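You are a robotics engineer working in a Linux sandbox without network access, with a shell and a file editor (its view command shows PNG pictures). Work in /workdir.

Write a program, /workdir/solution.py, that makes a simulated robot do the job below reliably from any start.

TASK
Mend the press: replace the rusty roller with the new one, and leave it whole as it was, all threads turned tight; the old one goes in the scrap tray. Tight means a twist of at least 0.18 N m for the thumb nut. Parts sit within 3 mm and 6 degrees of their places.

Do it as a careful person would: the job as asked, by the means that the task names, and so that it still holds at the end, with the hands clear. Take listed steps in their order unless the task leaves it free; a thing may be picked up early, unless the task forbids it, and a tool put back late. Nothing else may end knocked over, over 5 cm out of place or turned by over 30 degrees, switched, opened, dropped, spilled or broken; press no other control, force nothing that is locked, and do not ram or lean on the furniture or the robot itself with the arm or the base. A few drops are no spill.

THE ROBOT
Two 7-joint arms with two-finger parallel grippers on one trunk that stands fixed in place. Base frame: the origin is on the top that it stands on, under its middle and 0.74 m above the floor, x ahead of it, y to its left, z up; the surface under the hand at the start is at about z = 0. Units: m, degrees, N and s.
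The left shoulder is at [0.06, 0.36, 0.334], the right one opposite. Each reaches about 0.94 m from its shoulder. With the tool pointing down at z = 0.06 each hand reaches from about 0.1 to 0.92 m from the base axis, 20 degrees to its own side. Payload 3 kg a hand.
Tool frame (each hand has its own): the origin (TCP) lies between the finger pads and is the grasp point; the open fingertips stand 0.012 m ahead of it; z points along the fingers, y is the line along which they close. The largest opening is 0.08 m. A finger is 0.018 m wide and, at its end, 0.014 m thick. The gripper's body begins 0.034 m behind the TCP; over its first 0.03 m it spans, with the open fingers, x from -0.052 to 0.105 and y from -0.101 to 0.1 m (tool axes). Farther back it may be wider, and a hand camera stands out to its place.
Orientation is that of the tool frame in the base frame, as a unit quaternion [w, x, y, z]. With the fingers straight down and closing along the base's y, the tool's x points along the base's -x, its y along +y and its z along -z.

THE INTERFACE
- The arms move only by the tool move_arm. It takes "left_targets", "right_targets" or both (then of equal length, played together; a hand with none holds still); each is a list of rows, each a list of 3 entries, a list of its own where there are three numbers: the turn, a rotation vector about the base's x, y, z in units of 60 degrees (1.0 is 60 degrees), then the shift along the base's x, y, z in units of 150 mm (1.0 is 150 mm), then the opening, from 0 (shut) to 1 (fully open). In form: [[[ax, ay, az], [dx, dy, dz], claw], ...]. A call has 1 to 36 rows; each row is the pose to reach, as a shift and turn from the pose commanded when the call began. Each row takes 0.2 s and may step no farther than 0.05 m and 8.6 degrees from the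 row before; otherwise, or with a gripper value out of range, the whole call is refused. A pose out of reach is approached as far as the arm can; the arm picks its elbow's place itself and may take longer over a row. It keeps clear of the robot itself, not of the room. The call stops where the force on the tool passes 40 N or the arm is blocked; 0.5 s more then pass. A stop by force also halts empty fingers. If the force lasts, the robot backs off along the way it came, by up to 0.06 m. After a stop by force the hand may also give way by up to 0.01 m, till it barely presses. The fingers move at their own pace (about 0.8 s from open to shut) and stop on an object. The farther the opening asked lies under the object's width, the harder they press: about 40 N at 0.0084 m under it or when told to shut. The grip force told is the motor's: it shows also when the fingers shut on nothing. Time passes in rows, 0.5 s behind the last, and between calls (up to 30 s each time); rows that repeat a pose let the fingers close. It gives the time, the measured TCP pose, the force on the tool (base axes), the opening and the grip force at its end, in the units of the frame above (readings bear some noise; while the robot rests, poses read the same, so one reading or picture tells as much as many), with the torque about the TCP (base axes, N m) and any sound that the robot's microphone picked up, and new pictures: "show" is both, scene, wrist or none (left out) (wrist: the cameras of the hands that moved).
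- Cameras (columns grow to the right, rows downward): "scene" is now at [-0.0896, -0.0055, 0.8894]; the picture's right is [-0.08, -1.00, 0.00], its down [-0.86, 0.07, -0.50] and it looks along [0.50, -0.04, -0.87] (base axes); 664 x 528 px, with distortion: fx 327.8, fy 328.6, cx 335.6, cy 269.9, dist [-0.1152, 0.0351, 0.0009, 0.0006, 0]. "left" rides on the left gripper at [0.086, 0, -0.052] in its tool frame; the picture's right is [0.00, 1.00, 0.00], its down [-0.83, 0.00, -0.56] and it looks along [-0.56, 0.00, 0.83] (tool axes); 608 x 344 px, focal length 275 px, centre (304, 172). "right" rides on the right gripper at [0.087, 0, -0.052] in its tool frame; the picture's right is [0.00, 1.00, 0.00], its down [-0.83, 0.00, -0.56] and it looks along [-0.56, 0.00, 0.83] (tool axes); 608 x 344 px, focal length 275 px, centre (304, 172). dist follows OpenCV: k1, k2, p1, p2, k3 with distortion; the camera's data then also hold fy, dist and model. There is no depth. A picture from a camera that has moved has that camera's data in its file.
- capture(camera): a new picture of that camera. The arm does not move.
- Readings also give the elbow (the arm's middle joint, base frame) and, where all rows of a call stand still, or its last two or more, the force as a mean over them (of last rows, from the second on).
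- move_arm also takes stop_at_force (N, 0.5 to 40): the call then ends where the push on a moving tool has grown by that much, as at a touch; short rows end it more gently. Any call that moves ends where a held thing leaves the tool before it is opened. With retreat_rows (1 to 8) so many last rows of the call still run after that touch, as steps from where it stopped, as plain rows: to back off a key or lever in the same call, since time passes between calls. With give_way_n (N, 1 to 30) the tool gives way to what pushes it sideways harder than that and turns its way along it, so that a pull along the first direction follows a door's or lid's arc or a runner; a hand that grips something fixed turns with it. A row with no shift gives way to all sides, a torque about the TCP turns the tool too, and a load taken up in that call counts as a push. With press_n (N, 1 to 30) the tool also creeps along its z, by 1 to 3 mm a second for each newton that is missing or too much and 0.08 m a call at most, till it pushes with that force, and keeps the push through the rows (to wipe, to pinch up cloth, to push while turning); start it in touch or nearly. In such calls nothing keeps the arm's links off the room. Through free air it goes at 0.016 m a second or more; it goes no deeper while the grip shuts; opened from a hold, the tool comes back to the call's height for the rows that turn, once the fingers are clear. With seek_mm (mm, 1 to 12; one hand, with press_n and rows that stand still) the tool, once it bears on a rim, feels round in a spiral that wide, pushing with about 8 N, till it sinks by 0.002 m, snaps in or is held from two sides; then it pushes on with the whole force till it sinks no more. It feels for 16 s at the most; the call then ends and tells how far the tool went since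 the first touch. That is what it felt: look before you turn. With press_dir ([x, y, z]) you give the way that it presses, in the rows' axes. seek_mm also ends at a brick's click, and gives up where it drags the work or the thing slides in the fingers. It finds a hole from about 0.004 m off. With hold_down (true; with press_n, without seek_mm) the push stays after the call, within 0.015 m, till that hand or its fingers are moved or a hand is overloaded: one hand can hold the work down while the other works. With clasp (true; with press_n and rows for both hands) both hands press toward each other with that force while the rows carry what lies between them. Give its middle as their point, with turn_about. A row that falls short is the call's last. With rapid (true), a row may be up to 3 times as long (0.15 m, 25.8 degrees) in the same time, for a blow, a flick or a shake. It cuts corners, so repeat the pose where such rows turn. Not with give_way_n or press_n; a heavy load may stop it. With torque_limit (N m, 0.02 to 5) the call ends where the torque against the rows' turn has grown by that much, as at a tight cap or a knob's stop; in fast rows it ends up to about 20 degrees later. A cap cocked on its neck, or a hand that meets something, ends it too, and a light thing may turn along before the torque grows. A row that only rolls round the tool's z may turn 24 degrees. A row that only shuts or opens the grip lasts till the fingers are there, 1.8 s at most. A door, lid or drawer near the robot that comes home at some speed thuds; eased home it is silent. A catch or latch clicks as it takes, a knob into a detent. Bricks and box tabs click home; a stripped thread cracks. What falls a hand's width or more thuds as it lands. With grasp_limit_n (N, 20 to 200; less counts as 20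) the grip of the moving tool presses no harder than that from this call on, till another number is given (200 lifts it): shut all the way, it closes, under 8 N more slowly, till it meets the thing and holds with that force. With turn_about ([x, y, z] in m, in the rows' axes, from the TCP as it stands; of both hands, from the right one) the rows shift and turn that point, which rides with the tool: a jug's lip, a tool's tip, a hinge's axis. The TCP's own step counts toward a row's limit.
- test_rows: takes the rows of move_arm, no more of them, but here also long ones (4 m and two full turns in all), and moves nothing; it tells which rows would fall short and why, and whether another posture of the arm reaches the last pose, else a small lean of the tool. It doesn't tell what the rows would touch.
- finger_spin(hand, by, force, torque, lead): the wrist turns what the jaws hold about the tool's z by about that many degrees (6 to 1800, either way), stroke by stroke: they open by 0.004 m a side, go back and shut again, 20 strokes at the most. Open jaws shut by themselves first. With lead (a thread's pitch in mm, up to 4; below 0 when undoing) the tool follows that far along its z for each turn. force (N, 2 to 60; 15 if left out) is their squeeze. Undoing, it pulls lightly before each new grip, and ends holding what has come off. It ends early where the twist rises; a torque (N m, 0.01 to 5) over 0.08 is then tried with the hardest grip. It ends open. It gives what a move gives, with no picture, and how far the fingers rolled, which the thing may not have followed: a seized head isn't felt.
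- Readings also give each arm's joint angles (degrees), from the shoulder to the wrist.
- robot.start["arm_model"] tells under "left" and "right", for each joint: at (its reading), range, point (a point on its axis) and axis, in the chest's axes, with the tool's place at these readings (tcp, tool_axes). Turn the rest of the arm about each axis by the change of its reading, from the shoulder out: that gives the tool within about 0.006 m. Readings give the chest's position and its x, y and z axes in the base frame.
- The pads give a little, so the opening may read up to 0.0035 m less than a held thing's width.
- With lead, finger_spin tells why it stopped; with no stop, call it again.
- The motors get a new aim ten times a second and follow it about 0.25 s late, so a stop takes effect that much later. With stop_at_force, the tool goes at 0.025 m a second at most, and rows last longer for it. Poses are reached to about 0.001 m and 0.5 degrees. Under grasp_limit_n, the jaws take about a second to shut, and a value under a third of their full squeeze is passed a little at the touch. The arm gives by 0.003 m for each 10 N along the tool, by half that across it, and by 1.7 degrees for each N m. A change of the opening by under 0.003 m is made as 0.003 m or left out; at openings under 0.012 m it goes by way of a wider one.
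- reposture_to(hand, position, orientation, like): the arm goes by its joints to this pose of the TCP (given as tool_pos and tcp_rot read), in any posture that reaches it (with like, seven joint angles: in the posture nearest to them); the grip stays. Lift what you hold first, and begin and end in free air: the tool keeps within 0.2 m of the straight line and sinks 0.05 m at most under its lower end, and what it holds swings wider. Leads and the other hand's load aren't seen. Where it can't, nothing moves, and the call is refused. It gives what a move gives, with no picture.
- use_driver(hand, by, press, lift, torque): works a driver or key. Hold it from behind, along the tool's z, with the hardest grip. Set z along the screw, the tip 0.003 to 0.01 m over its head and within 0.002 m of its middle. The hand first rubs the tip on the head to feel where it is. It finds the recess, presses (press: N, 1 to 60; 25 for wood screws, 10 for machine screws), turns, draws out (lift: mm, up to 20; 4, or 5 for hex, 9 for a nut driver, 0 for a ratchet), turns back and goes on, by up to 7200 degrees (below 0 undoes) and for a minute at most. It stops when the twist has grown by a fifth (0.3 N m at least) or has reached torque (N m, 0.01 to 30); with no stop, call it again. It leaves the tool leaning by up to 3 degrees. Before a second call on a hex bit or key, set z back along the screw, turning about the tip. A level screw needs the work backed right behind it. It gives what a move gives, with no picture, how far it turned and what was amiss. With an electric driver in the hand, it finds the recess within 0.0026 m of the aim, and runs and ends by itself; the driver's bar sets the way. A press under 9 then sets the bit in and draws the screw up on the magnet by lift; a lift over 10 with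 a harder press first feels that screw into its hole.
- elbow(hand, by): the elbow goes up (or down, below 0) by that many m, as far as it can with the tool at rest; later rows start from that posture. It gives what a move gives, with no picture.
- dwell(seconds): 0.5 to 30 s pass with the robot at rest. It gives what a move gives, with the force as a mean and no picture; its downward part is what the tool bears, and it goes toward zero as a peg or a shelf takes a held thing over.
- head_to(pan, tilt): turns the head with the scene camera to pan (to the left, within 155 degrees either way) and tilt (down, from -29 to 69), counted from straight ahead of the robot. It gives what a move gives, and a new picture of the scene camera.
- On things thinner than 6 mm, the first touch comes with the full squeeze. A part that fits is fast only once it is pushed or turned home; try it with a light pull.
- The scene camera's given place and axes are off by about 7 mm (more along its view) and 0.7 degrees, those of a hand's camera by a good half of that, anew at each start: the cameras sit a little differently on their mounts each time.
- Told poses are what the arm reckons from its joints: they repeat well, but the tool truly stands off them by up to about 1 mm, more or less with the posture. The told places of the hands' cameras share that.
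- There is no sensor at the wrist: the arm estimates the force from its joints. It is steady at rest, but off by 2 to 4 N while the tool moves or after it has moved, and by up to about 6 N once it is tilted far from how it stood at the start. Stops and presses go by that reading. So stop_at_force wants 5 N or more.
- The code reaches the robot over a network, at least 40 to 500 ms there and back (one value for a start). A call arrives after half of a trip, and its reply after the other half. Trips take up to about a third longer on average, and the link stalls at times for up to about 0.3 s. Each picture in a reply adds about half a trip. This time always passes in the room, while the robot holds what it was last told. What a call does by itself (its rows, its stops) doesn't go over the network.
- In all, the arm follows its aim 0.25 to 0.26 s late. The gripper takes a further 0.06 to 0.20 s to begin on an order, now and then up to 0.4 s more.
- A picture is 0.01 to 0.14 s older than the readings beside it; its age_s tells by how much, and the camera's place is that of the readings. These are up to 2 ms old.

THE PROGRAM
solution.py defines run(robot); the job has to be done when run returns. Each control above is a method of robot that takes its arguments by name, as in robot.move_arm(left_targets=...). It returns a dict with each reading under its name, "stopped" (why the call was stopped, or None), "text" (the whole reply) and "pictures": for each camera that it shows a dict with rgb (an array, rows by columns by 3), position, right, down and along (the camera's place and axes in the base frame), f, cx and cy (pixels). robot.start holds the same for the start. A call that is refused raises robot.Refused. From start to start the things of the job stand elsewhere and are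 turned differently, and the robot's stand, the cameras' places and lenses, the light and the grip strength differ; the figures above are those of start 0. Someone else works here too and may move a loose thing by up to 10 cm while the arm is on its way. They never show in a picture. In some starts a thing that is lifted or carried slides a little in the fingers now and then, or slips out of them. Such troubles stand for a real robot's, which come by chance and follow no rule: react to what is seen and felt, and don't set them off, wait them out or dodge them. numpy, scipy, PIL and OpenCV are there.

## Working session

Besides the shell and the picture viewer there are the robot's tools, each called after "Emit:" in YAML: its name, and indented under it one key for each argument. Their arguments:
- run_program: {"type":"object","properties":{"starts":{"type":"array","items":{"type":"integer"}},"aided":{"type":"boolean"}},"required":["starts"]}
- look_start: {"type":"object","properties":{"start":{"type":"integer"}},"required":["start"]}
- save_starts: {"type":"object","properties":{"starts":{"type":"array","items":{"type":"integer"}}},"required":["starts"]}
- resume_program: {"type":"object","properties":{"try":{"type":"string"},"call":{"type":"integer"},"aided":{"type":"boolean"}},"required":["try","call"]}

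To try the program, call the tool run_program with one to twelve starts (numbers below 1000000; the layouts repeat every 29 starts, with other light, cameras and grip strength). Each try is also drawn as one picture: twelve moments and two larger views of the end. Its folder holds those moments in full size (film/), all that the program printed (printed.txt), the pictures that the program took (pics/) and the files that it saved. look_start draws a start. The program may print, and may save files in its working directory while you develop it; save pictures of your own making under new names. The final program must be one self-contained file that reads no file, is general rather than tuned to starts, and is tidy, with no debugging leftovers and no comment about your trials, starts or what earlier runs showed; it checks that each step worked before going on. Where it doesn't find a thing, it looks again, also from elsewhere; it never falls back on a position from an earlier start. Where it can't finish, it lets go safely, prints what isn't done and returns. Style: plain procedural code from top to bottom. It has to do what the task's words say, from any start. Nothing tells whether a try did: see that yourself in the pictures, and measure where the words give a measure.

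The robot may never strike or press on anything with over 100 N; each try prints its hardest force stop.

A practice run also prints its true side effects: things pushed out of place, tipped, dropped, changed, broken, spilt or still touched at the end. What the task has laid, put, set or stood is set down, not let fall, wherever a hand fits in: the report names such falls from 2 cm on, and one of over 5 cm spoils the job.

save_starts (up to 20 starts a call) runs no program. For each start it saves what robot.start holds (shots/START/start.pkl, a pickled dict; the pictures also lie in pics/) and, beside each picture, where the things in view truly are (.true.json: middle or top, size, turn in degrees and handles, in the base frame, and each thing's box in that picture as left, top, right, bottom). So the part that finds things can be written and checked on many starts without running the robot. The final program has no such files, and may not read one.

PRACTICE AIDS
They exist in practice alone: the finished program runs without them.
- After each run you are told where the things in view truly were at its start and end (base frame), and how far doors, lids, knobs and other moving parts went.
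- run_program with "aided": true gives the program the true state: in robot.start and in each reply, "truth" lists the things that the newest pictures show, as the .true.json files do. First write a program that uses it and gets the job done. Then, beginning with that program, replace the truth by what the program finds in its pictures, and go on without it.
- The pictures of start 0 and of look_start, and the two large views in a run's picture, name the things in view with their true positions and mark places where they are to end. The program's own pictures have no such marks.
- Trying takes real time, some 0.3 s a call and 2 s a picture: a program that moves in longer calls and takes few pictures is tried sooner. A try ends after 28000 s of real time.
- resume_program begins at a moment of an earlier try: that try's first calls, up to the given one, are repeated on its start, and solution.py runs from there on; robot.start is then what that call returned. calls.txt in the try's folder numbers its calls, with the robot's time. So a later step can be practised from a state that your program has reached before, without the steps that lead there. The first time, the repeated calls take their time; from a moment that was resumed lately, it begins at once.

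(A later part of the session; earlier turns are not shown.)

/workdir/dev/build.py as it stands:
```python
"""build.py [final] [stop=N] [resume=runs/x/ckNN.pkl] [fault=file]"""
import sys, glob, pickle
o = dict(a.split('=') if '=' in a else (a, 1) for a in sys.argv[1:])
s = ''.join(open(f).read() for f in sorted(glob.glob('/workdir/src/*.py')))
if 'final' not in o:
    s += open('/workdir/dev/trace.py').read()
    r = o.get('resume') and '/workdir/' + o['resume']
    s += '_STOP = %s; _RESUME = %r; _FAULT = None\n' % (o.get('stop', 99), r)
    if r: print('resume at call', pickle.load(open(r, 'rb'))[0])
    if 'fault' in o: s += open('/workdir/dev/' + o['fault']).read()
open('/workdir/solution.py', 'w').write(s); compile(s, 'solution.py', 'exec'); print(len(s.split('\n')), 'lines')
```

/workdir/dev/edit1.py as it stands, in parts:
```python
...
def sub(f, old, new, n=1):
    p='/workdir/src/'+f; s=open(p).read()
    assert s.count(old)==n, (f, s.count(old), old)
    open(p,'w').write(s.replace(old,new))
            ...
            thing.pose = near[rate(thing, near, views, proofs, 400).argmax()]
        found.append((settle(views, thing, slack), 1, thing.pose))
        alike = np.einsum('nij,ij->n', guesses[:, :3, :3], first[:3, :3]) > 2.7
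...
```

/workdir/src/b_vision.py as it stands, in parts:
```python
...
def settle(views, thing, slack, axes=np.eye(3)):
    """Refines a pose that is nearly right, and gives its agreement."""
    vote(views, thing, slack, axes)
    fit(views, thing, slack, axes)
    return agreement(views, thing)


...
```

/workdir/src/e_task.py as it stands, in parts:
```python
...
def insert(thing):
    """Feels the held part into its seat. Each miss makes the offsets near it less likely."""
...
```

Emit:
run_program:
  starts: [39,40,43,44,46,47,48,49,50,51,52,53]
  aided: true

```text
start 39: the program ran to its end; ended at 54 s after 25 calls; force stops 0; side effects: none; picture: runs/022_start39/film.png
truly, at the start (base frame, m): new roller middle [0.305, -0.24, 0.025], turned -90.0 degrees; top cover middle [0.355, 0.0, 0.156], turned -90.0 degrees; press scrap top [0.44, 0.23, 0.013], turned -90.0 degrees; leaflet middle [0.618, 0.27, 0.133], turned -90.0 degrees; scrap tray middle [0.44, 0.23, 0.023], turned -90.0 degrees
truly, at the end (base frame, m): new roller middle [0.305, -0.24, 0.025], turned -90.0 degrees; top cover middle [0.355, 0.0, 0.156], turned -90.0 degrees; press scrap top [0.44, 0.23, 0.013], turned -90.0 degrees; paint middle [0.32, -0.605, 0.025], turned -90.0 degrees; dabber middle [0.245, -0.555, 0.034], turned 90.0 degrees; woodblock middle [0.325, -0.5, 0.012], turned -85.0 degrees; tray middle [0.48, -0.55, 0.013], turned -90.0 degrees
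truly, parts that move: press crank turns from 0 (shut) to 360 (open) degrees: -0 at the start, -0 to -0 on the way, -0 at the end
Traceback (most recent call last):
  File "solution.py", line 1519, in g
    try: r = f(*a, **k)
             ~^^^^^^^^^
  File "solution.py", line 929, in calibrate
    search(views, press, lying(press, place, 0.07, 15000), FLAT)
    ~~~~~~^^^^^^^^^^^^^^^^^^^^^^^^^^^^^^^^^^^^^^^^^^^^^^^^^^^^^^
  File "solution.py", line 1548, in search
    r = _search(views, thing, guesses, slack, tries)
  File "solution.py", line 567, in search
    favour *= 1 - 0.3 * ramp(np.abs([afloat(thing, place) for place in poses]), 1.5 * MM, 4 * MM)
numpy._core._exceptions._UFuncOutputCastingError: Cannot cast ufunc 'multiply' output from dtype('float64') to dtype('int64') with casting rule 'same_kind'

Stopping: Cannot cast ufunc 'multiply' output from dtype('float64') to dtype('int64') with casting rule 'same_kind'. Not done: find the scrap tray; find the new roller; take off the cover; take off the right thumb nut; take off the left thumb nut; take off the top plate; take off the right bearing block; take off the left bearing block; put the rusty roller in the scrap tray; put on the new roller; put on the left bearing block; put on the right bearing block; put on the top plate; put on the left thumb nut; put on the right thumb nut; put on the cover; see that the rusty roller lies in the scrap tray.

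start 40: the program ran to its end; ended at 66 s after 26 calls; force stops 0; side effects: none; picture: runs/022_start40/film.png
truly, at the start (base frame, m): new roller middle [0.255, -0.29, 0.025], turned -90.0 degrees; top cover middle [0.305, -0.05, 0.156], turned -90.0 degrees; press scrap top [0.39, 0.18, 0.013], turned -90.0 degrees; leaflet middle [0.568, 0.22, 0.133], turned -90.0 degrees; scrap tray middle [0.39, 0.18, 0.023], turned -90.0 degrees; press crank middle [0.305, -0.062, 0.062], turned to -0.0 degrees (shut 0.0, open 360.0); die press frame middle [0.305, -0.05, 0.081], turned -90.0 degrees; project board middle [0.305, -0.05, 0.008], turned -90.0 degrees; tray middle [0.43, -0.6, 0.013], turned -90.0 degrees; woodblock middle [0.275, -0.55, 0.012], turned -85.0 degrees
truly, at the end (base frame, m): new roller middle [0.255, -0.29, 0.025], turned -90.0 degrees; top cover middle [0.305, -0.05, 0.156], turned -90.0 degrees; press scrap top [0.39, 0.18, 0.013], turned -90.0 degrees; paint middle [0.27, -0.655, 0.025], turned -90.0 degrees; woodblock middle [0.275, -0.55, 0.012], turned -85.0 degrees; tray middle [0.43, -0.6, 0.013], turned -90.0 degrees; door lever middle [0.722, 0.761, 0.281], turned to -0.0 degrees (shut 0.0, open 40.0)
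truly, parts that move: press crank turns from 0 (shut) to 360 (open) degrees: -0 at the start, -0 to -0 on the way, -0 at the end; door lever turns from 0 (shut) to 40 (open) degrees: -0 at the start, -0 to -0 on the way, -0 at the end
Traceback (most recent call last):
  File "solution.py", line 1519, in g
    try: r = f(*a, **k)
             ~^^^^^^^^^
  File "solution.py", line 929, in calibrate
    search(views, press, lying(press, place, 0.07, 15000), FLAT)
    ~~~~~~^^^^^^^^^^^^^^^^^^^^^^^^^^^^^^^^^^^^^^^^^^^^^^^^^^^^^^
  File "solution.py", line 1548, in search
    r = _search(views, thing, guesses, slack, tries)
  File "solution.py", line 567, in search
    favour *= 1 - 0.3 * ramp(np.abs([afloat(thing, place) for place in poses]), 1.5 * MM, 4 * MM)
numpy._core._exceptions._UFuncOutputCastingError: Cannot cast ufunc 'multiply' output from dtype('float64') to dtype('int64') with casting rule 'same_kind'

Stopping: Cannot cast ufunc 'multiply' output from dtype('float64') to dtype('int64') with casting rule 'same_kind'. Not done: find the scrap tray; find the new roller; take off the cover; take off the right thumb nut; take off the left thumb nut; take off the top plate; take off the right bearing block; take off the left bearing block; put the rusty roller in the scrap tray; put on the new roller; put on the left bearing block; put on the right bearing block; put on the top plate; put on the left thumb nut; put on the right thumb nut; put on the cover; see that the rusty roller lies in the scrap tray.

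start 43: the program ran to its end; ended at 59 s after 26 calls; force stops 0; side effects: none; picture: runs/022_start43/film.png
truly, at the start (base frame, m): new roller middle [0.255, -0.24, 0.025], turned -90.0 degrees; top cover middle [0.305, 0.0, 0.156], turned -90.0 degrees; press scrap top [0.39, 0.23, 0.013], turned -90.0 degrees; leaflet middle [0.568, 0.27, 0.133], turned -90.0 degrees; press crank middle [0.305, -0.012, 0.062], turned to -0.0 degrees (shut 0.0, open 360.0); scrap tray middle [0.39, 0.23, 0.023], turned -90.0 degrees; die press frame middle [0.305, 0.0, 0.081], turned -90.0 degrees; project board middle [0.305, 0.0, 0.008], turned -90.0 degrees
truly, at the end (base frame, m): new roller middle [0.255, -0.24, 0.025], turned -90.0 degrees; top cover middle [0.305, 0.0, 0.156], turned -90.0 degrees; press scrap top [0.39, 0.23, 0.013], turned -90.0 degrees; paint middle [0.27, -0.605, 0.025], turned -90.0 degrees; woodblock middle [0.275, -0.5, 0.012], turned -85.0 degrees; tray middle [0.43, -0.55, 0.013], turned -90.0 degrees
truly, parts that move: press crank turns from 0 (shut) to 360 (open) degrees: -0 at the start, -0 to -0 on the way, -0 at the end
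Traceback (most recent call last):
  File "solution.py", line 1519, in g
    try: r = f(*a, **k)
             ~^^^^^^^^^
  File "solution.py", line 929, in calibrate
    search(views, press, lying(press, place, 0.07, 15000), FLAT)
    ~~~~~~^^^^^^^^^^^^^^^^^^^^^^^^^^^^^^^^^^^^^^^^^^^^^^^^^^^^^^
  File "solution.py", line 1548, in search
    r = _search(views, thing, guesses, slack, tries)
  File "solution.py", line 567, in search
    favour *= 1 - 0.3 * ramp(np.abs([afloat(thing, place) for place in poses]), 1.5 * MM, 4 * MM)
numpy._core._exceptions._UFuncOutputCastingError: Cannot cast ufunc 'multiply' output from dtype('float64') to dtype('int64') with casting rule 'same_kind'

Stopping: Cannot cast ufunc 'multiply' output from dtype('float64') to dtype('int64') with casting rule 'same_kind'. Not done: find the scrap tray; find the new roller; take off the cover; take off the right thumb nut; take off the left thumb nut; take off the top plate; take off the right bearing block; take off the left bearing block; put the rusty roller in the scrap tray; put on the new roller; put on the left bearing block; put on the right bearing block; put on the top plate; put on the left thumb nut; put on the right thumb nut; put on the cover; see that the rusty roller lies in the scrap tray.

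start 44: the program ran to its end; ended at 63 s after 28 calls; force stops 0; side effects: none; picture: runs/022_start44/film.png
truly, at the start (base frame, m): new roller middle [0.255, -0.29, 0.025], turned -90.0 degrees; top cover middle [0.305, -0.05, 0.156], turned -90.0 degrees; press scrap top [0.39, 0.18, 0.013], turned -90.0 degrees; leaflet middle [0.568, 0.22, 0.133], turned -90.0 degrees
truly, at the end (base frame, m): new roller middle [0.255, -0.29, 0.025], turned -90.0 degrees; top cover middle [0.305, -0.05, 0.156], turned -90.0 degrees; press scrap top [0.39, 0.18, 0.013], turned -90.0 degrees; paint middle [0.27, -0.655, 0.025], turned -90.0 degrees; woodblock middle [0.275, -0.55, 0.012], turned -85.0 degrees; tray middle [0.43, -0.6, 0.013], turned -90.0 degrees; door lever middle [0.722, 0.761, 0.281], turned to -0.0 degrees (shut 0.0, open 40.0)
truly, parts that move: door lever turns from 0 (shut) to 40 (open) degrees: -0 at the start, -0 to -0 on the way, -0 at the end; press crank turns from 0 (shut) to 360 (open) degrees: -0 at the start, -0 to -0 on the way, -0 at the end
Traceback (most recent call last):
  File "solution.py", line 1519, in g
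    try: r = f(*a, **k)
             ~^^^^^^^^^
  File "solution.py", line 929, in calibrate
    search(views, press, lying(press, place, 0.07, 15000), FLAT)
    ~~~~~~^^^^^^^^^^^^^^^^^^^^^^^^^^^^^^^^^^^^^^^^^^^^^^^^^^^^^^
  File "solution.py", line 1548, in search
    r = _search(views, thing, guesses, slack, tries)
  File "solution.py", line 567, in search
    favour *= 1 - 0.3 * ramp(np.abs([afloat(thing, place) for place in poses]), 1.5 * MM, 4 * MM)
numpy._core._exceptions._UFuncOutputCastingError: Cannot cast ufunc 'multiply' output from dtype('float64') to dtype('int64') with casting rule 'same_kind'

Stopping: Cannot cast ufunc 'multiply' output from dtype('float64') to dtype('int64') with casting rule 'same_kind'. Not done: find the scrap tray; find the new roller; take off the cover; take off the right thumb nut; take off the left thumb nut; take off the top plate; take off the right bearing block; take off the left bearing block; put the rusty roller in the scrap tray; put on the new roller; put on the left bearing block; put on the right bearing block; put on the top plate; put on the left thumb nut; put on the right thumb nut; put on the cover; see that the rusty roller lies in the scrap tray.

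start 46: the program ran to its end; ended at 59 s after 26 calls; force stops 0; side effects: none; picture: runs/022_start46/film.png
truly, at the start (base frame, m): new roller middle [0.305, -0.19, 0.025], turned -90.0 degrees; top cover middle [0.355, 0.05, 0.156], turned -90.0 degrees; press scrap top [0.44, 0.28, 0.013], turned -90.0 degrees; leaflet middle [0.618, 0.32, 0.133], turned -90.0 degrees; scrap tray middle [0.44, 0.28, 0.023], turned -90.0 degrees
truly, at the end (base frame, m): new roller middle [0.305, -0.19, 0.025], turned -90.0 degrees; top cover middle [0.355, 0.05, 0.156], turned -90.0 degrees; press scrap top [0.44, 0.28, 0.013], turned -90.0 degrees; paint middle [0.32, -0.555, 0.025], turned -90.0 degrees; dabber middle [0.245, -0.505, 0.034], turned 90.0 degrees; woodblock middle [0.325, -0.45, 0.012], turned -85.0 degrees; tray middle [0.48, -0.5, 0.013], turned -90.0 degrees
truly, parts that move: press crank turns from 0 (shut) to 360 (open) degrees: -0 at the start, -0 to -0 on the way, -0 at the end
Traceback (most recent call last):
  File "solution.py", line 1519, in g
    try: r = f(*a, **k)
             ~^^^^^^^^^
  File "solution.py", line 929, in calibrate
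    search(views, press, lying(press, place, 0.07, 15000), FLAT)
    ~~~~~~^^^^^^^^^^^^^^^^^^^^^^^^^^^^^^^^^^^^^^^^^^^^^^^^^^^^^^
  File "solution.py", line 1548, in search
    r = _search(views, thing, guesses, slack, tries)
  File "solution.py", line 567, in search
    favour *= 1 - 0.3 * ramp(np.abs([afloat(thing, place) for place in poses]), 1.5 * MM, 4 * MM)
numpy._core._exceptions._UFuncOutputCastingError: Cannot cast ufunc 'multiply' output from dtype('float64') to dtype('int64') with casting rule 'same_kind'

Stopping: Cannot cast ufunc 'multiply' output from dtype('float64') to dtype('int64') with casting rule 'same_kind'. Not done: find the scrap tray; find the new roller; take off the cover; take off the right thumb nut; take off the left thumb nut; take off the top plate; take off the right bearing block; take off the left bearing block; put the rusty roller in the scrap tray; put on the new roller; put on the left bearing block; put on the right bearing block; put on the top plate; put on the left thumb nut; put on the right thumb nut; put on the cover; see that the rusty roller lies in the scrap tray.

start 47: the program ran to its end; ended at 60 s after 25 calls; force stops 0; side effects: none; picture: runs/022_start47/film.png
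truly, at the start (base frame, m): new roller middle [0.255, -0.24, 0.025], turned -90.0 degrees; top cover middle [0.305, 0.0, 0.156], turned -90.0 degrees; press scrap top [0.39, 0.23, 0.013], turned -90.0 degrees; leaflet middle [0.568, 0.27, 0.133], turned -90.0 degrees; scrap tray middle [0.39, 0.23, 0.023], turned -90.0 degrees; press crank middle [0.305, -0.012, 0.062], turned to -0.0 degrees (shut 0.0, open 360.0); die press frame middle [0.305, 0.0, 0.081], turned -90.0 degrees; project board middle [0.305, 0.0, 0.008], turned -90.0 degrees
truly, at the end (base frame, m): new roller middle [0.255, -0.24, 0.025], turned -90.0 degrees; top cover middle [0.305, 0.0, 0.156], turned -90.0 degrees; press scrap top [0.39, 0.23, 0.013], turned -90.0 degrees; paint middle [0.27, -0.605, 0.025], turned -90.0 degrees; woodblock middle [0.275, -0.5, 0.012], turned -85.0 degrees; tray middle [0.43, -0.55, 0.013], turned -90.0 degrees
truly, parts that move: press crank turns from 0 (shut) to 360 (open) degrees: -0 at the start, -0 to -0 on the way, -0 at the end
Traceback (most recent call last):
  File "solution.py", line 1519, in g
    try: r = f(*a, **k)
             ~^^^^^^^^^
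  File "solution.py", line 929, in calibrate
    search(views, press, lying(press, place, 0.07, 15000), FLAT)
    ~~~~~~^^^^^^^^^^^^^^^^^^^^^^^^^^^^^^^^^^^^^^^^^^^^^^^^^^^^^^
  File "solution.py", line 1548, in search
    r = _search(views, thing, guesses, slack, tries)
  File "solution.py", line 567, in search
    favour *= 1 - 0.3 * ramp(np.abs([afloat(thing, place) for place in poses]), 1.5 * MM, 4 * MM)
numpy._core._exceptions._UFuncOutputCastingError: Cannot cast ufunc 'multiply' output from dtype('float64') to dtype('int64') with casting rule 'same_kind'

Stopping: Cannot cast ufunc 'multiply' output from dtype('float64') to dtype('int64') with casting rule 'same_kind'. Not done: find the scrap tray; find the new roller; take off the cover; take off the right thumb nut; take off the left thumb nut; take off the top plate; take off the right bearing block; take off the left bearing block; put the rusty roller in the scrap tray; put on the new roller; put on the left bearing block; put on the right bearing block; put on the top plate; put on the left thumb nut; put on the right thumb nut; put on the cover; see that the rusty roller lies in the scrap tray.

start 48: the program ran to its end; ended at 60 s after 26 calls; force stops 0; side effects: none; picture: runs/022_start48/film.png
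truly, at the start (base frame, m): new roller middle [0.305, -0.29, 0.025], turned -90.0 degrees; top cover middle [0.355, -0.05, 0.156], turned -90.0 degrees; press scrap top [0.44, 0.18, 0.013], turned -90.0 degrees; leaflet middle [0.618, 0.22, 0.133], turned -90.0 degrees; press crank middle [0.355, -0.062, 0.062], turned to -0.0 degrees (shut 0.0, open 360.0); die press frame middle [0.355, -0.05, 0.081], turned -90.0 degrees; scrap tray middle [0.44, 0.18, 0.023], turned -90.0 degrees; project board middle [0.355, -0.05, 0.008], turned -90.0 degrees; tray middle [0.48, -0.6, 0.013], turned -90.0 degrees
truly, at the end (base frame, m): new roller middle [0.305, -0.29, 0.025], turned -90.0 degrees; top cover middle [0.355, -0.05, 0.156], turned -90.0 degrees; press scrap top [0.44, 0.18, 0.013], turned -90.0 degrees; paint middle [0.32, -0.655, 0.025], turned -90.0 degrees; dabber middle [0.245, -0.605, 0.034], turned 90.0 degrees; woodblock middle [0.325, -0.55, 0.012], turned -85.0 degrees; tray middle [0.48, -0.6, 0.013], turned -90.0 degrees
truly, parts that move: press crank turns from 0 (shut) to 360 (open) degrees: -0 at the start, -0 to -0 on the way, -0 at the end
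Traceback (most recent call last):
  File "solution.py", line 1519, in g
    try: r = f(*a, **k)
             ~^^^^^^^^^
  File "solution.py", line 929, in calibrate
    search(views, press, lying(press, place, 0.07, 15000), FLAT)
    ~~~~~~^^^^^^^^^^^^^^^^^^^^^^^^^^^^^^^^^^^^^^^^^^^^^^^^^^^^^^
  File "solution.py", line 1548, in search
    r = _search(views, thing, guesses, slack, tries)
  File "solution.py", line 567, in search
    favour *= 1 - 0.3 * ramp(np.abs([afloat(thing, place) for place in poses]), 1.5 * MM, 4 * MM)
numpy._core._exceptions._UFuncOutputCastingError: Cannot cast ufunc 'multiply' output from dtype('float64') to dtype('int64') with casting rule 'same_kind'

Stopping: Cannot cast ufunc 'multiply' output from dtype('float64') to dtype('int64') with casting rule 'same_kind'. Not done: find the scrap tray; find the new roller; take off the cover; take off the right thumb nut; take off the left thumb nut; take off the top plate; take off the right bearing block; take off the left bearing block; put the rusty roller in the scrap tray; put on the new roller; put on the left bearing block; put on the right bearing block; put on the top plate; put on the left thumb nut; put on the right thumb nut; put on the cover; see that the rusty roller lies in the scrap tray.

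start 49: the program ran to its end; ended at 56 s after 26 calls; force stops 0; side effects: none; picture: runs/022_start49/film.png
truly, at the start (base frame, m): new roller middle [0.305, -0.19, 0.025], turned -90.0 degrees; top cover middle [0.355, 0.05, 0.156], turned -90.0 degrees; press scrap top [0.44, 0.28, 0.013], turned -90.0 degrees; leaflet middle [0.618, 0.32, 0.133], turned -90.0 degrees; press crank middle [0.355, 0.038, 0.062], turned to -0.0 degrees (shut 0.0, open 360.0); scrap tray middle [0.44, 0.28, 0.023], turned -90.0 degrees; die press frame middle [0.355, 0.05, 0.081], turned -90.0 degrees
truly, at the end (base frame, m): new roller middle [0.305, -0.19, 0.025], turned -90.0 degrees; top cover middle [0.355, 0.05, 0.156], turned -90.0 degrees; press scrap top [0.44, 0.28, 0.013], turned -90.0 degrees; paint middle [0.32, -0.555, 0.025], turned -90.0 degrees; dabber middle [0.245, -0.505, 0.034], turned 90.0 degrees; woodblock middle [0.325, -0.45, 0.012], turned -85.0 degrees; tray middle [0.48, -0.5, 0.013], turned -90.0 degrees
truly, parts that move: press crank turns from 0 (shut) to 360 (open) degrees: -0 at the start, -0 to -0 on the way, -0 at the end
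Traceback (most recent call last):
  File "solution.py", line 1519, in g
    try: r = f(*a, **k)
             ~^^^^^^^^^
  File "solution.py", line 929, in calibrate
    search(views, press, lying(press, place, 0.07, 15000), FLAT)
    ~~~~~~^^^^^^^^^^^^^^^^^^^^^^^^^^^^^^^^^^^^^^^^^^^^^^^^^^^^^^
  File "solution.py", line 1548, in search
    r = _search(views, thing, guesses, slack, tries)
  File "solution.py", line 567, in search
    favour *= 1 - 0.3 * ramp(np.abs([afloat(thing, place) for place in poses]), 1.5 * MM, 4 * MM)
numpy._core._exceptions._UFuncOutputCastingError: Cannot cast ufunc 'multiply' output from dtype('float64') to dtype('int64') with casting rule 'same_kind'

Stopping: Cannot cast ufunc 'multiply' output from dtype('float64') to dtype('int64') with casting rule 'same_kind'. Not done: find the scrap tray; find the new roller; take off the cover; take off the right thumb nut; take off the left thumb nut; take off the top plate; take off the right bearing block; take off the left bearing block; put the rusty roller in the scrap tray; put on the new roller; put on the left bearing block; put on the right bearing block; put on the top plate; put on the left thumb nut; put on the right thumb nut; put on the cover; see that the rusty roller lies in the scrap tray.

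start 50: the program ran to its end; ended at 54 s after 25 calls; force stops 0; side effects: none; picture: runs/022_start50/film.png
truly, at the start (base frame, m): new roller middle [0.255, -0.24, 0.025], turned -90.0 degrees; top cover middle [0.305, 0.0, 0.156], turned -90.0 degrees; press scrap top [0.39, 0.23, 0.013], turned -90.0 degrees; leaflet middle [0.568, 0.27, 0.133], turned -90.0 degrees; scrap tray middle [0.39, 0.23, 0.023], turned -90.0 degrees
truly, at the end (base frame, m): new roller middle [0.255, -0.24, 0.025], turned -90.0 degrees; top cover middle [0.305, 0.0, 0.156], turned -90.0 degrees; press scrap top [0.39, 0.23, 0.013], turned -90.0 degrees; paint middle [0.27, -0.605, 0.025], turned -90.0 degrees; woodblock middle [0.275, -0.5, 0.012], turned -85.0 degrees; tray middle [0.43, -0.55, 0.013], turned -90.0 degrees
truly, parts that move: press crank turns from 0 (shut) to 360 (open) degrees: -0 at the start, -0 to -0 on the way, -0 at the end
Traceback (most recent call last):
  File "solution.py", line 1519, in g
    try: r = f(*a, **k)
             ~^^^^^^^^^
  File "solution.py", line 929, in calibrate
    search(views, press, lying(press, place, 0.07, 15000), FLAT)
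    ~~~~~~^^^^^^^^^^^^^^^^^^^^^^^^^^^^^^^^^^^^^^^^^^^^^^^^^^^^^^
  File "solution.py", line 1548, in search
    r = _search(views, thing, guesses, slack, tries)
  File "solution.py", line 567, in search
    favour *= 1 - 0.3 * ramp(np.abs([afloat(thing, place) for place in poses]), 1.5 * MM, 4 * MM)
numpy._core._exceptions._UFuncOutputCastingError: Cannot cast ufunc 'multiply' output from dtype('float64') to dtype('int64') with casting rule 'same_kind'

Stopping: Cannot cast ufunc 'multiply' output from dtype('float64') to dtype('int64') with casting rule 'same_kind'. Not done: find the scrap tray; find the new roller; take off the cover; take off the right thumb nut; take off the left thumb nut; take off the top plate; take off the right bearing block; take off the left bearing block; put the rusty roller in the scrap tray; put on the new roller; put on the left bearing block; put on the right bearing block; put on the top plate; put on the left thumb nut; put on the right thumb nut; put on the cover; see that the rusty roller lies in the scrap tray.

start 51: the program ran to its end; ended at 54 s after 26 calls; force stops 0; side effects: none; picture: runs/022_start51/film.png
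truly, at the start (base frame, m): new roller middle [0.305, -0.29, 0.025], turned -90.0 degrees; top cover middle [0.355, -0.05, 0.156], turned -90.0 degrees; press scrap top [0.44, 0.18, 0.013], turned -90.0 degrees; leaflet middle [0.618, 0.22, 0.133], turned -90.0 degrees; press crank middle [0.355, -0.062, 0.062], turned to -0.0 degrees (shut 0.0, open 360.0); die press frame middle [0.355, -0.05, 0.081], turned -90.0 degrees; scrap tray middle [0.44, 0.18, 0.023], turned -90.0 degrees
truly, at the end (base frame, m): new roller middle [0.305, -0.29, 0.025], turned -90.0 degrees; top cover middle [0.355, -0.05, 0.156], turned -90.0 degrees; press scrap top [0.44, 0.18, 0.013], turned -90.0 degrees; paint middle [0.32, -0.655, 0.025], turned -90.0 degrees; dabber middle [0.245, -0.605, 0.034], turned 90.0 degrees; woodblock middle [0.325, -0.55, 0.012], turned -85.0 degrees; tray middle [0.48, -0.6, 0.013], turned -90.0 degrees
truly, parts that move: press crank turns from 0 (shut) to 360 (open) degrees: -0 at the start, -0 to -0 on the way, -0 at the end
Traceback (most recent call last):
  File "solution.py", line 1519, in g
    try: r = f(*a, **k)
             ~^^^^^^^^^
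  File "solution.py", line 929, in calibrate
    search(views, press, lying(press, place, 0.07, 15000), FLAT)
    ~~~~~~^^^^^^^^^^^^^^^^^^^^^^^^^^^^^^^^^^^^^^^^^^^^^^^^^^^^^^
  File "solution.py", line 1548, in search
    r = _search(views, thing, guesses, slack, tries)
  File "solution.py", line 567, in search
    favour *= 1 - 0.3 * ramp(np.abs([afloat(thing, place) for place in poses]), 1.5 * MM, 4 * MM)
numpy._core._exceptions._UFuncOutputCastingError: Cannot cast ufunc 'multiply' output from dtype('float64') to dtype('int64') with casting rule 'same_kind'

Stopping: Cannot cast ufunc 'multiply' output from dtype('float64') to dtype('int64') with casting rule 'same_kind'. Not done: find the scrap tray; find the new roller; take off the cover; take off the right thumb nut; take off the left thumb nut; take off the top plate; take off the right bearing block; take off the left bearing block; put the rusty roller in the scrap tray; put on the new roller; put on the left bearing block; put on the right bearing block; put on the top plate; put on the left thumb nut; put on the right thumb nut; put on the cover; see that the rusty roller lies in the scrap tray.

start 52: the program ran to its end; ended at 55 s after 26 calls; force stops 0; side effects: none; picture: runs/022_start52/film.png
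truly, at the start (base frame, m): new roller middle [0.305, -0.19, 0.025], turned -90.0 degrees; top cover middle [0.355, 0.05, 0.156], turned -90.0 degrees; press scrap top [0.44, 0.28, 0.013], turned -90.0 degrees; leaflet middle [0.618, 0.32, 0.133], turned -90.0 degrees; scrap tray middle [0.44, 0.28, 0.023], turned -90.0 degrees; press crank middle [0.355, 0.038, 0.062], turned to -0.0 degrees (shut 0.0, open 360.0); die press frame middle [0.355, 0.05, 0.081], turned -90.0 degrees
truly, at the end (base frame, m): new roller middle [0.305, -0.19, 0.025], turned -90.0 degrees; top cover middle [0.355, 0.05, 0.156], turned -90.0 degrees; press scrap top [0.44, 0.28, 0.013], turned -90.0 degrees; paint middle [0.32, -0.555, 0.025], turned -90.0 degrees; dabber middle [0.245, -0.505, 0.034], turned 90.0 degrees; woodblock middle [0.325, -0.45, 0.012], turned -85.0 degrees; tray middle [0.48, -0.5, 0.013], turned -90.0 degrees
truly, parts that move: press crank turns from 0 (shut) to 360 (open) degrees: -0 at the start, -0 to -0 on the way, -0 at the end
Traceback (most recent call last):
  File "solution.py", line 1519, in g
    try: r = f(*a, **k)
             ~^^^^^^^^^
  File "solution.py", line 929, in calibrate
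    search(views, press, lying(press, place, 0.07, 15000), FLAT)
    ~~~~~~^^^^^^^^^^^^^^^^^^^^^^^^^^^^^^^^^^^^^^^^^^^^^^^^^^^^^^
  File "solution.py", line 1548, in search
    r = _search(views, thing, guesses, slack, tries)
  File "solution.py", line 567, in search
    favour *= 1 - 0.3 * ramp(np.abs([afloat(thing, place) for place in poses]), 1.5 * MM, 4 * MM)
numpy._core._exceptions._UFuncOutputCastingError: Cannot cast ufunc 'multiply' output from dtype('float64') to dtype('int64') with casting rule 'same_kind'

Stopping: Cannot cast ufunc 'multiply' output from dtype('float64') to dtype('int64') with casting rule 'same_kind'. Not done: find the scrap tray; find the new roller; take off the cover; take off the right thumb nut; take off the left thumb nut; take off the top plate; take off the right bearing block; take off the left bearing block; put the rusty roller in the scrap tray; put on the new roller; put on the left bearing block; put on the right bearing block; put on the top plate; put on the left thumb nut; put on the right thumb nut; put on the cover; see that the rusty roller lies in the scrap tray.

start 53: the program ran to its end; ended at 53 s after 26 calls; force stops 0; side effects: none; picture: runs/022_start53/film.png
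truly, at the start (base frame, m): new roller middle [0.255, -0.24, 0.025], turned -90.0 degrees; top cover middle [0.305, 0.0, 0.156], turned -90.0 degrees; press scrap top [0.39, 0.23, 0.013], turned -90.0 degrees; leaflet middle [0.568, 0.27, 0.133], turned -90.0 degrees; tray middle [0.43, -0.55, 0.013], turned -90.0 degrees
truly, at the end (base frame, m): new roller middle [0.255, -0.24, 0.025], turned -90.0 degrees; top cover middle [0.305, 0.0, 0.156], turned -90.0 degrees; press scrap top [0.39, 0.23, 0.013], turned -90.0 degrees; paint middle [0.27, -0.605, 0.025], turned -90.0 degrees; woodblock middle [0.275, -0.5, 0.012], turned -85.0 degrees; tray middle [0.43, -0.55, 0.013], turned -90.0 degrees
truly, parts that move: press crank turns from 0 (shut) to 360 (open) degrees: -0 at the start, -0 to -0 on the way, -0 at the end
Traceback (most recent call last):
  File "solution.py", line 1519, in g
    try: r = f(*a, **k)
             ~^^^^^^^^^
  File "solution.py", line 929, in calibrate
    search(views, press, lying(press, place, 0.07, 15000), FLAT)
    ~~~~~~^^^^^^^^^^^^^^^^^^^^^^^^^^^^^^^^^^^^^^^^^^^^^^^^^^^^^^
  File "solution.py", line 1548, in search
    r = _search(views, thing, guesses, slack, tries)
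  File "solution.py", line 567, in search
    favour *= 1 - 0.3 * ramp(np.abs([afloat(thing, place) for place in poses]), 1.5 * MM, 4 * MM)
numpy._core._exceptions._UFuncOutputCastingError: Cannot cast ufunc 'multiply' output from dtype('float64') to dtype('int64') with casting rule 'same_kind'

Stopping: Cannot cast ufunc 'multiply' output from dtype('float64') to dtype('int64') with casting rule 'same_kind'. Not done: find the scrap tray; find the new roller; take off the cover; take off the right thumb nut; take off the left thumb nut; take off the top plate; take off the right bearing block; take off the left bearing block; put the rusty roller in the scrap tray; put on the new roller; put on the left bearing block; put on the right bearing block; put on the top plate; put on the left thumb nut; put on the right thumb nut; put on the cover; see that the rusty roller lies in the scrap tray.
```

```bash
cd /workdir && cat > /tmp/e.py <<'EOF'
import sys; sys.path.insert(0,'/workdir/dev')
from edit1 import *
sub(B,"found.append((settle(views, thing, slack), 1, thing.pose))","found.append((settle(views, thing, slack), 1.0, thing.pose))")
EOF
python3 /tmp/e.py; python3 dev/build.py
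```

```text
1579 lines
```

Emit:
run_program:
  starts: [44]
  aided: true

```text
start 44: the program ran to its end; ended at 2050 s after 2480 calls; force stops 0; side effects: none; picture: runs/023_start44/film.png
truly, at the start (base frame, m): new roller middle [0.255, -0.29, 0.025], turned -90.0 degrees; top cover middle [0.305, -0.05, 0.156], turned -90.0 degrees; press scrap top [0.39, 0.18, 0.013], turned -90.0 degrees; leaflet middle [0.568, 0.22, 0.133], turned -90.0 degrees
truly, at the end (base frame, m): new roller middle [0.255, -0.29, 0.025], turned -90.0 degrees; bearing block middle [0.241, -0.165, 0.019], turned 179.0 degrees; bearing block middle [0.393, -0.324, 0.02], turned -180.0 degrees; top plate middle [0.2, 0.076, 0.022], turned -90.0 degrees; top cover middle [0.28, 0.141, 0.034], turned -90.0 degrees; thumb nut middle [0.4, -0.203, 0.017], turned 156.0 degrees; thumb nut middle [0.336, -0.203, 0.017], turned 151.0 degrees; rusty roller middle [0.305, -0.05, 0.102], turned -90.0 degrees; press scrap top [0.391, 0.19, 0.013], turned -92.0 degrees; paint middle [0.27, -0.655, 0.025], turned -90.0 degrees; woodblock middle [0.275, -0.55, 0.012], turned -85.0 degrees; tray middle [0.43, -0.6, 0.013], turned -90.0 degrees; door lever middle [0.722, 0.761, 0.281], turned to -0.0 degrees (shut 0.0, open 40.0)
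truly, parts that move: door lever turns from 0 (shut) to 40 (open) degrees: -0 at the start, -0 to -0 on the way, -0 at the end; press crank turns from 0 (shut) to 360 (open) degrees: -0 at the start, -0 to -0 on the way, -0 at the end
Trying again: the right bearing block slipped out of the fingers.
Trying again: the left bearing block slipped out of the fingers.
Trying again: the arm fell short.
Trying again: the fingers did not get the left bearing block.
Trying again: the arm fell short.
Trying again: the left bearing block is nowhere to be seen.
Trying again: the left bearing block is nowhere to be seen.
Trying again: the left bearing block is nowhere to be seen.
Trying again: the left bearing block is nowhere to be seen.
Trying again: the left bearing block is nowhere to be seen.
Trying again: the left bearing block is nowhere to be seen.
Trying again: the left bearing block is nowhere to be seen.
Trying again: the left bearing block is nowhere to be seen.
Trying again: the left bearing block is nowhere to be seen.
Trying again: the left bearing block is nowhere to be seen.
Stopping: the left bearing block cannot be dealt with. Not done: take off the left bearing block; put the rusty roller in the scrap tray; put on the new roller; put on the left bearing block; put on the right bearing block; put on the top plate; put on the left thumb nut; put on the right thumb nut; put on the cover; see that the rusty roller lies in the scrap tray.
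```

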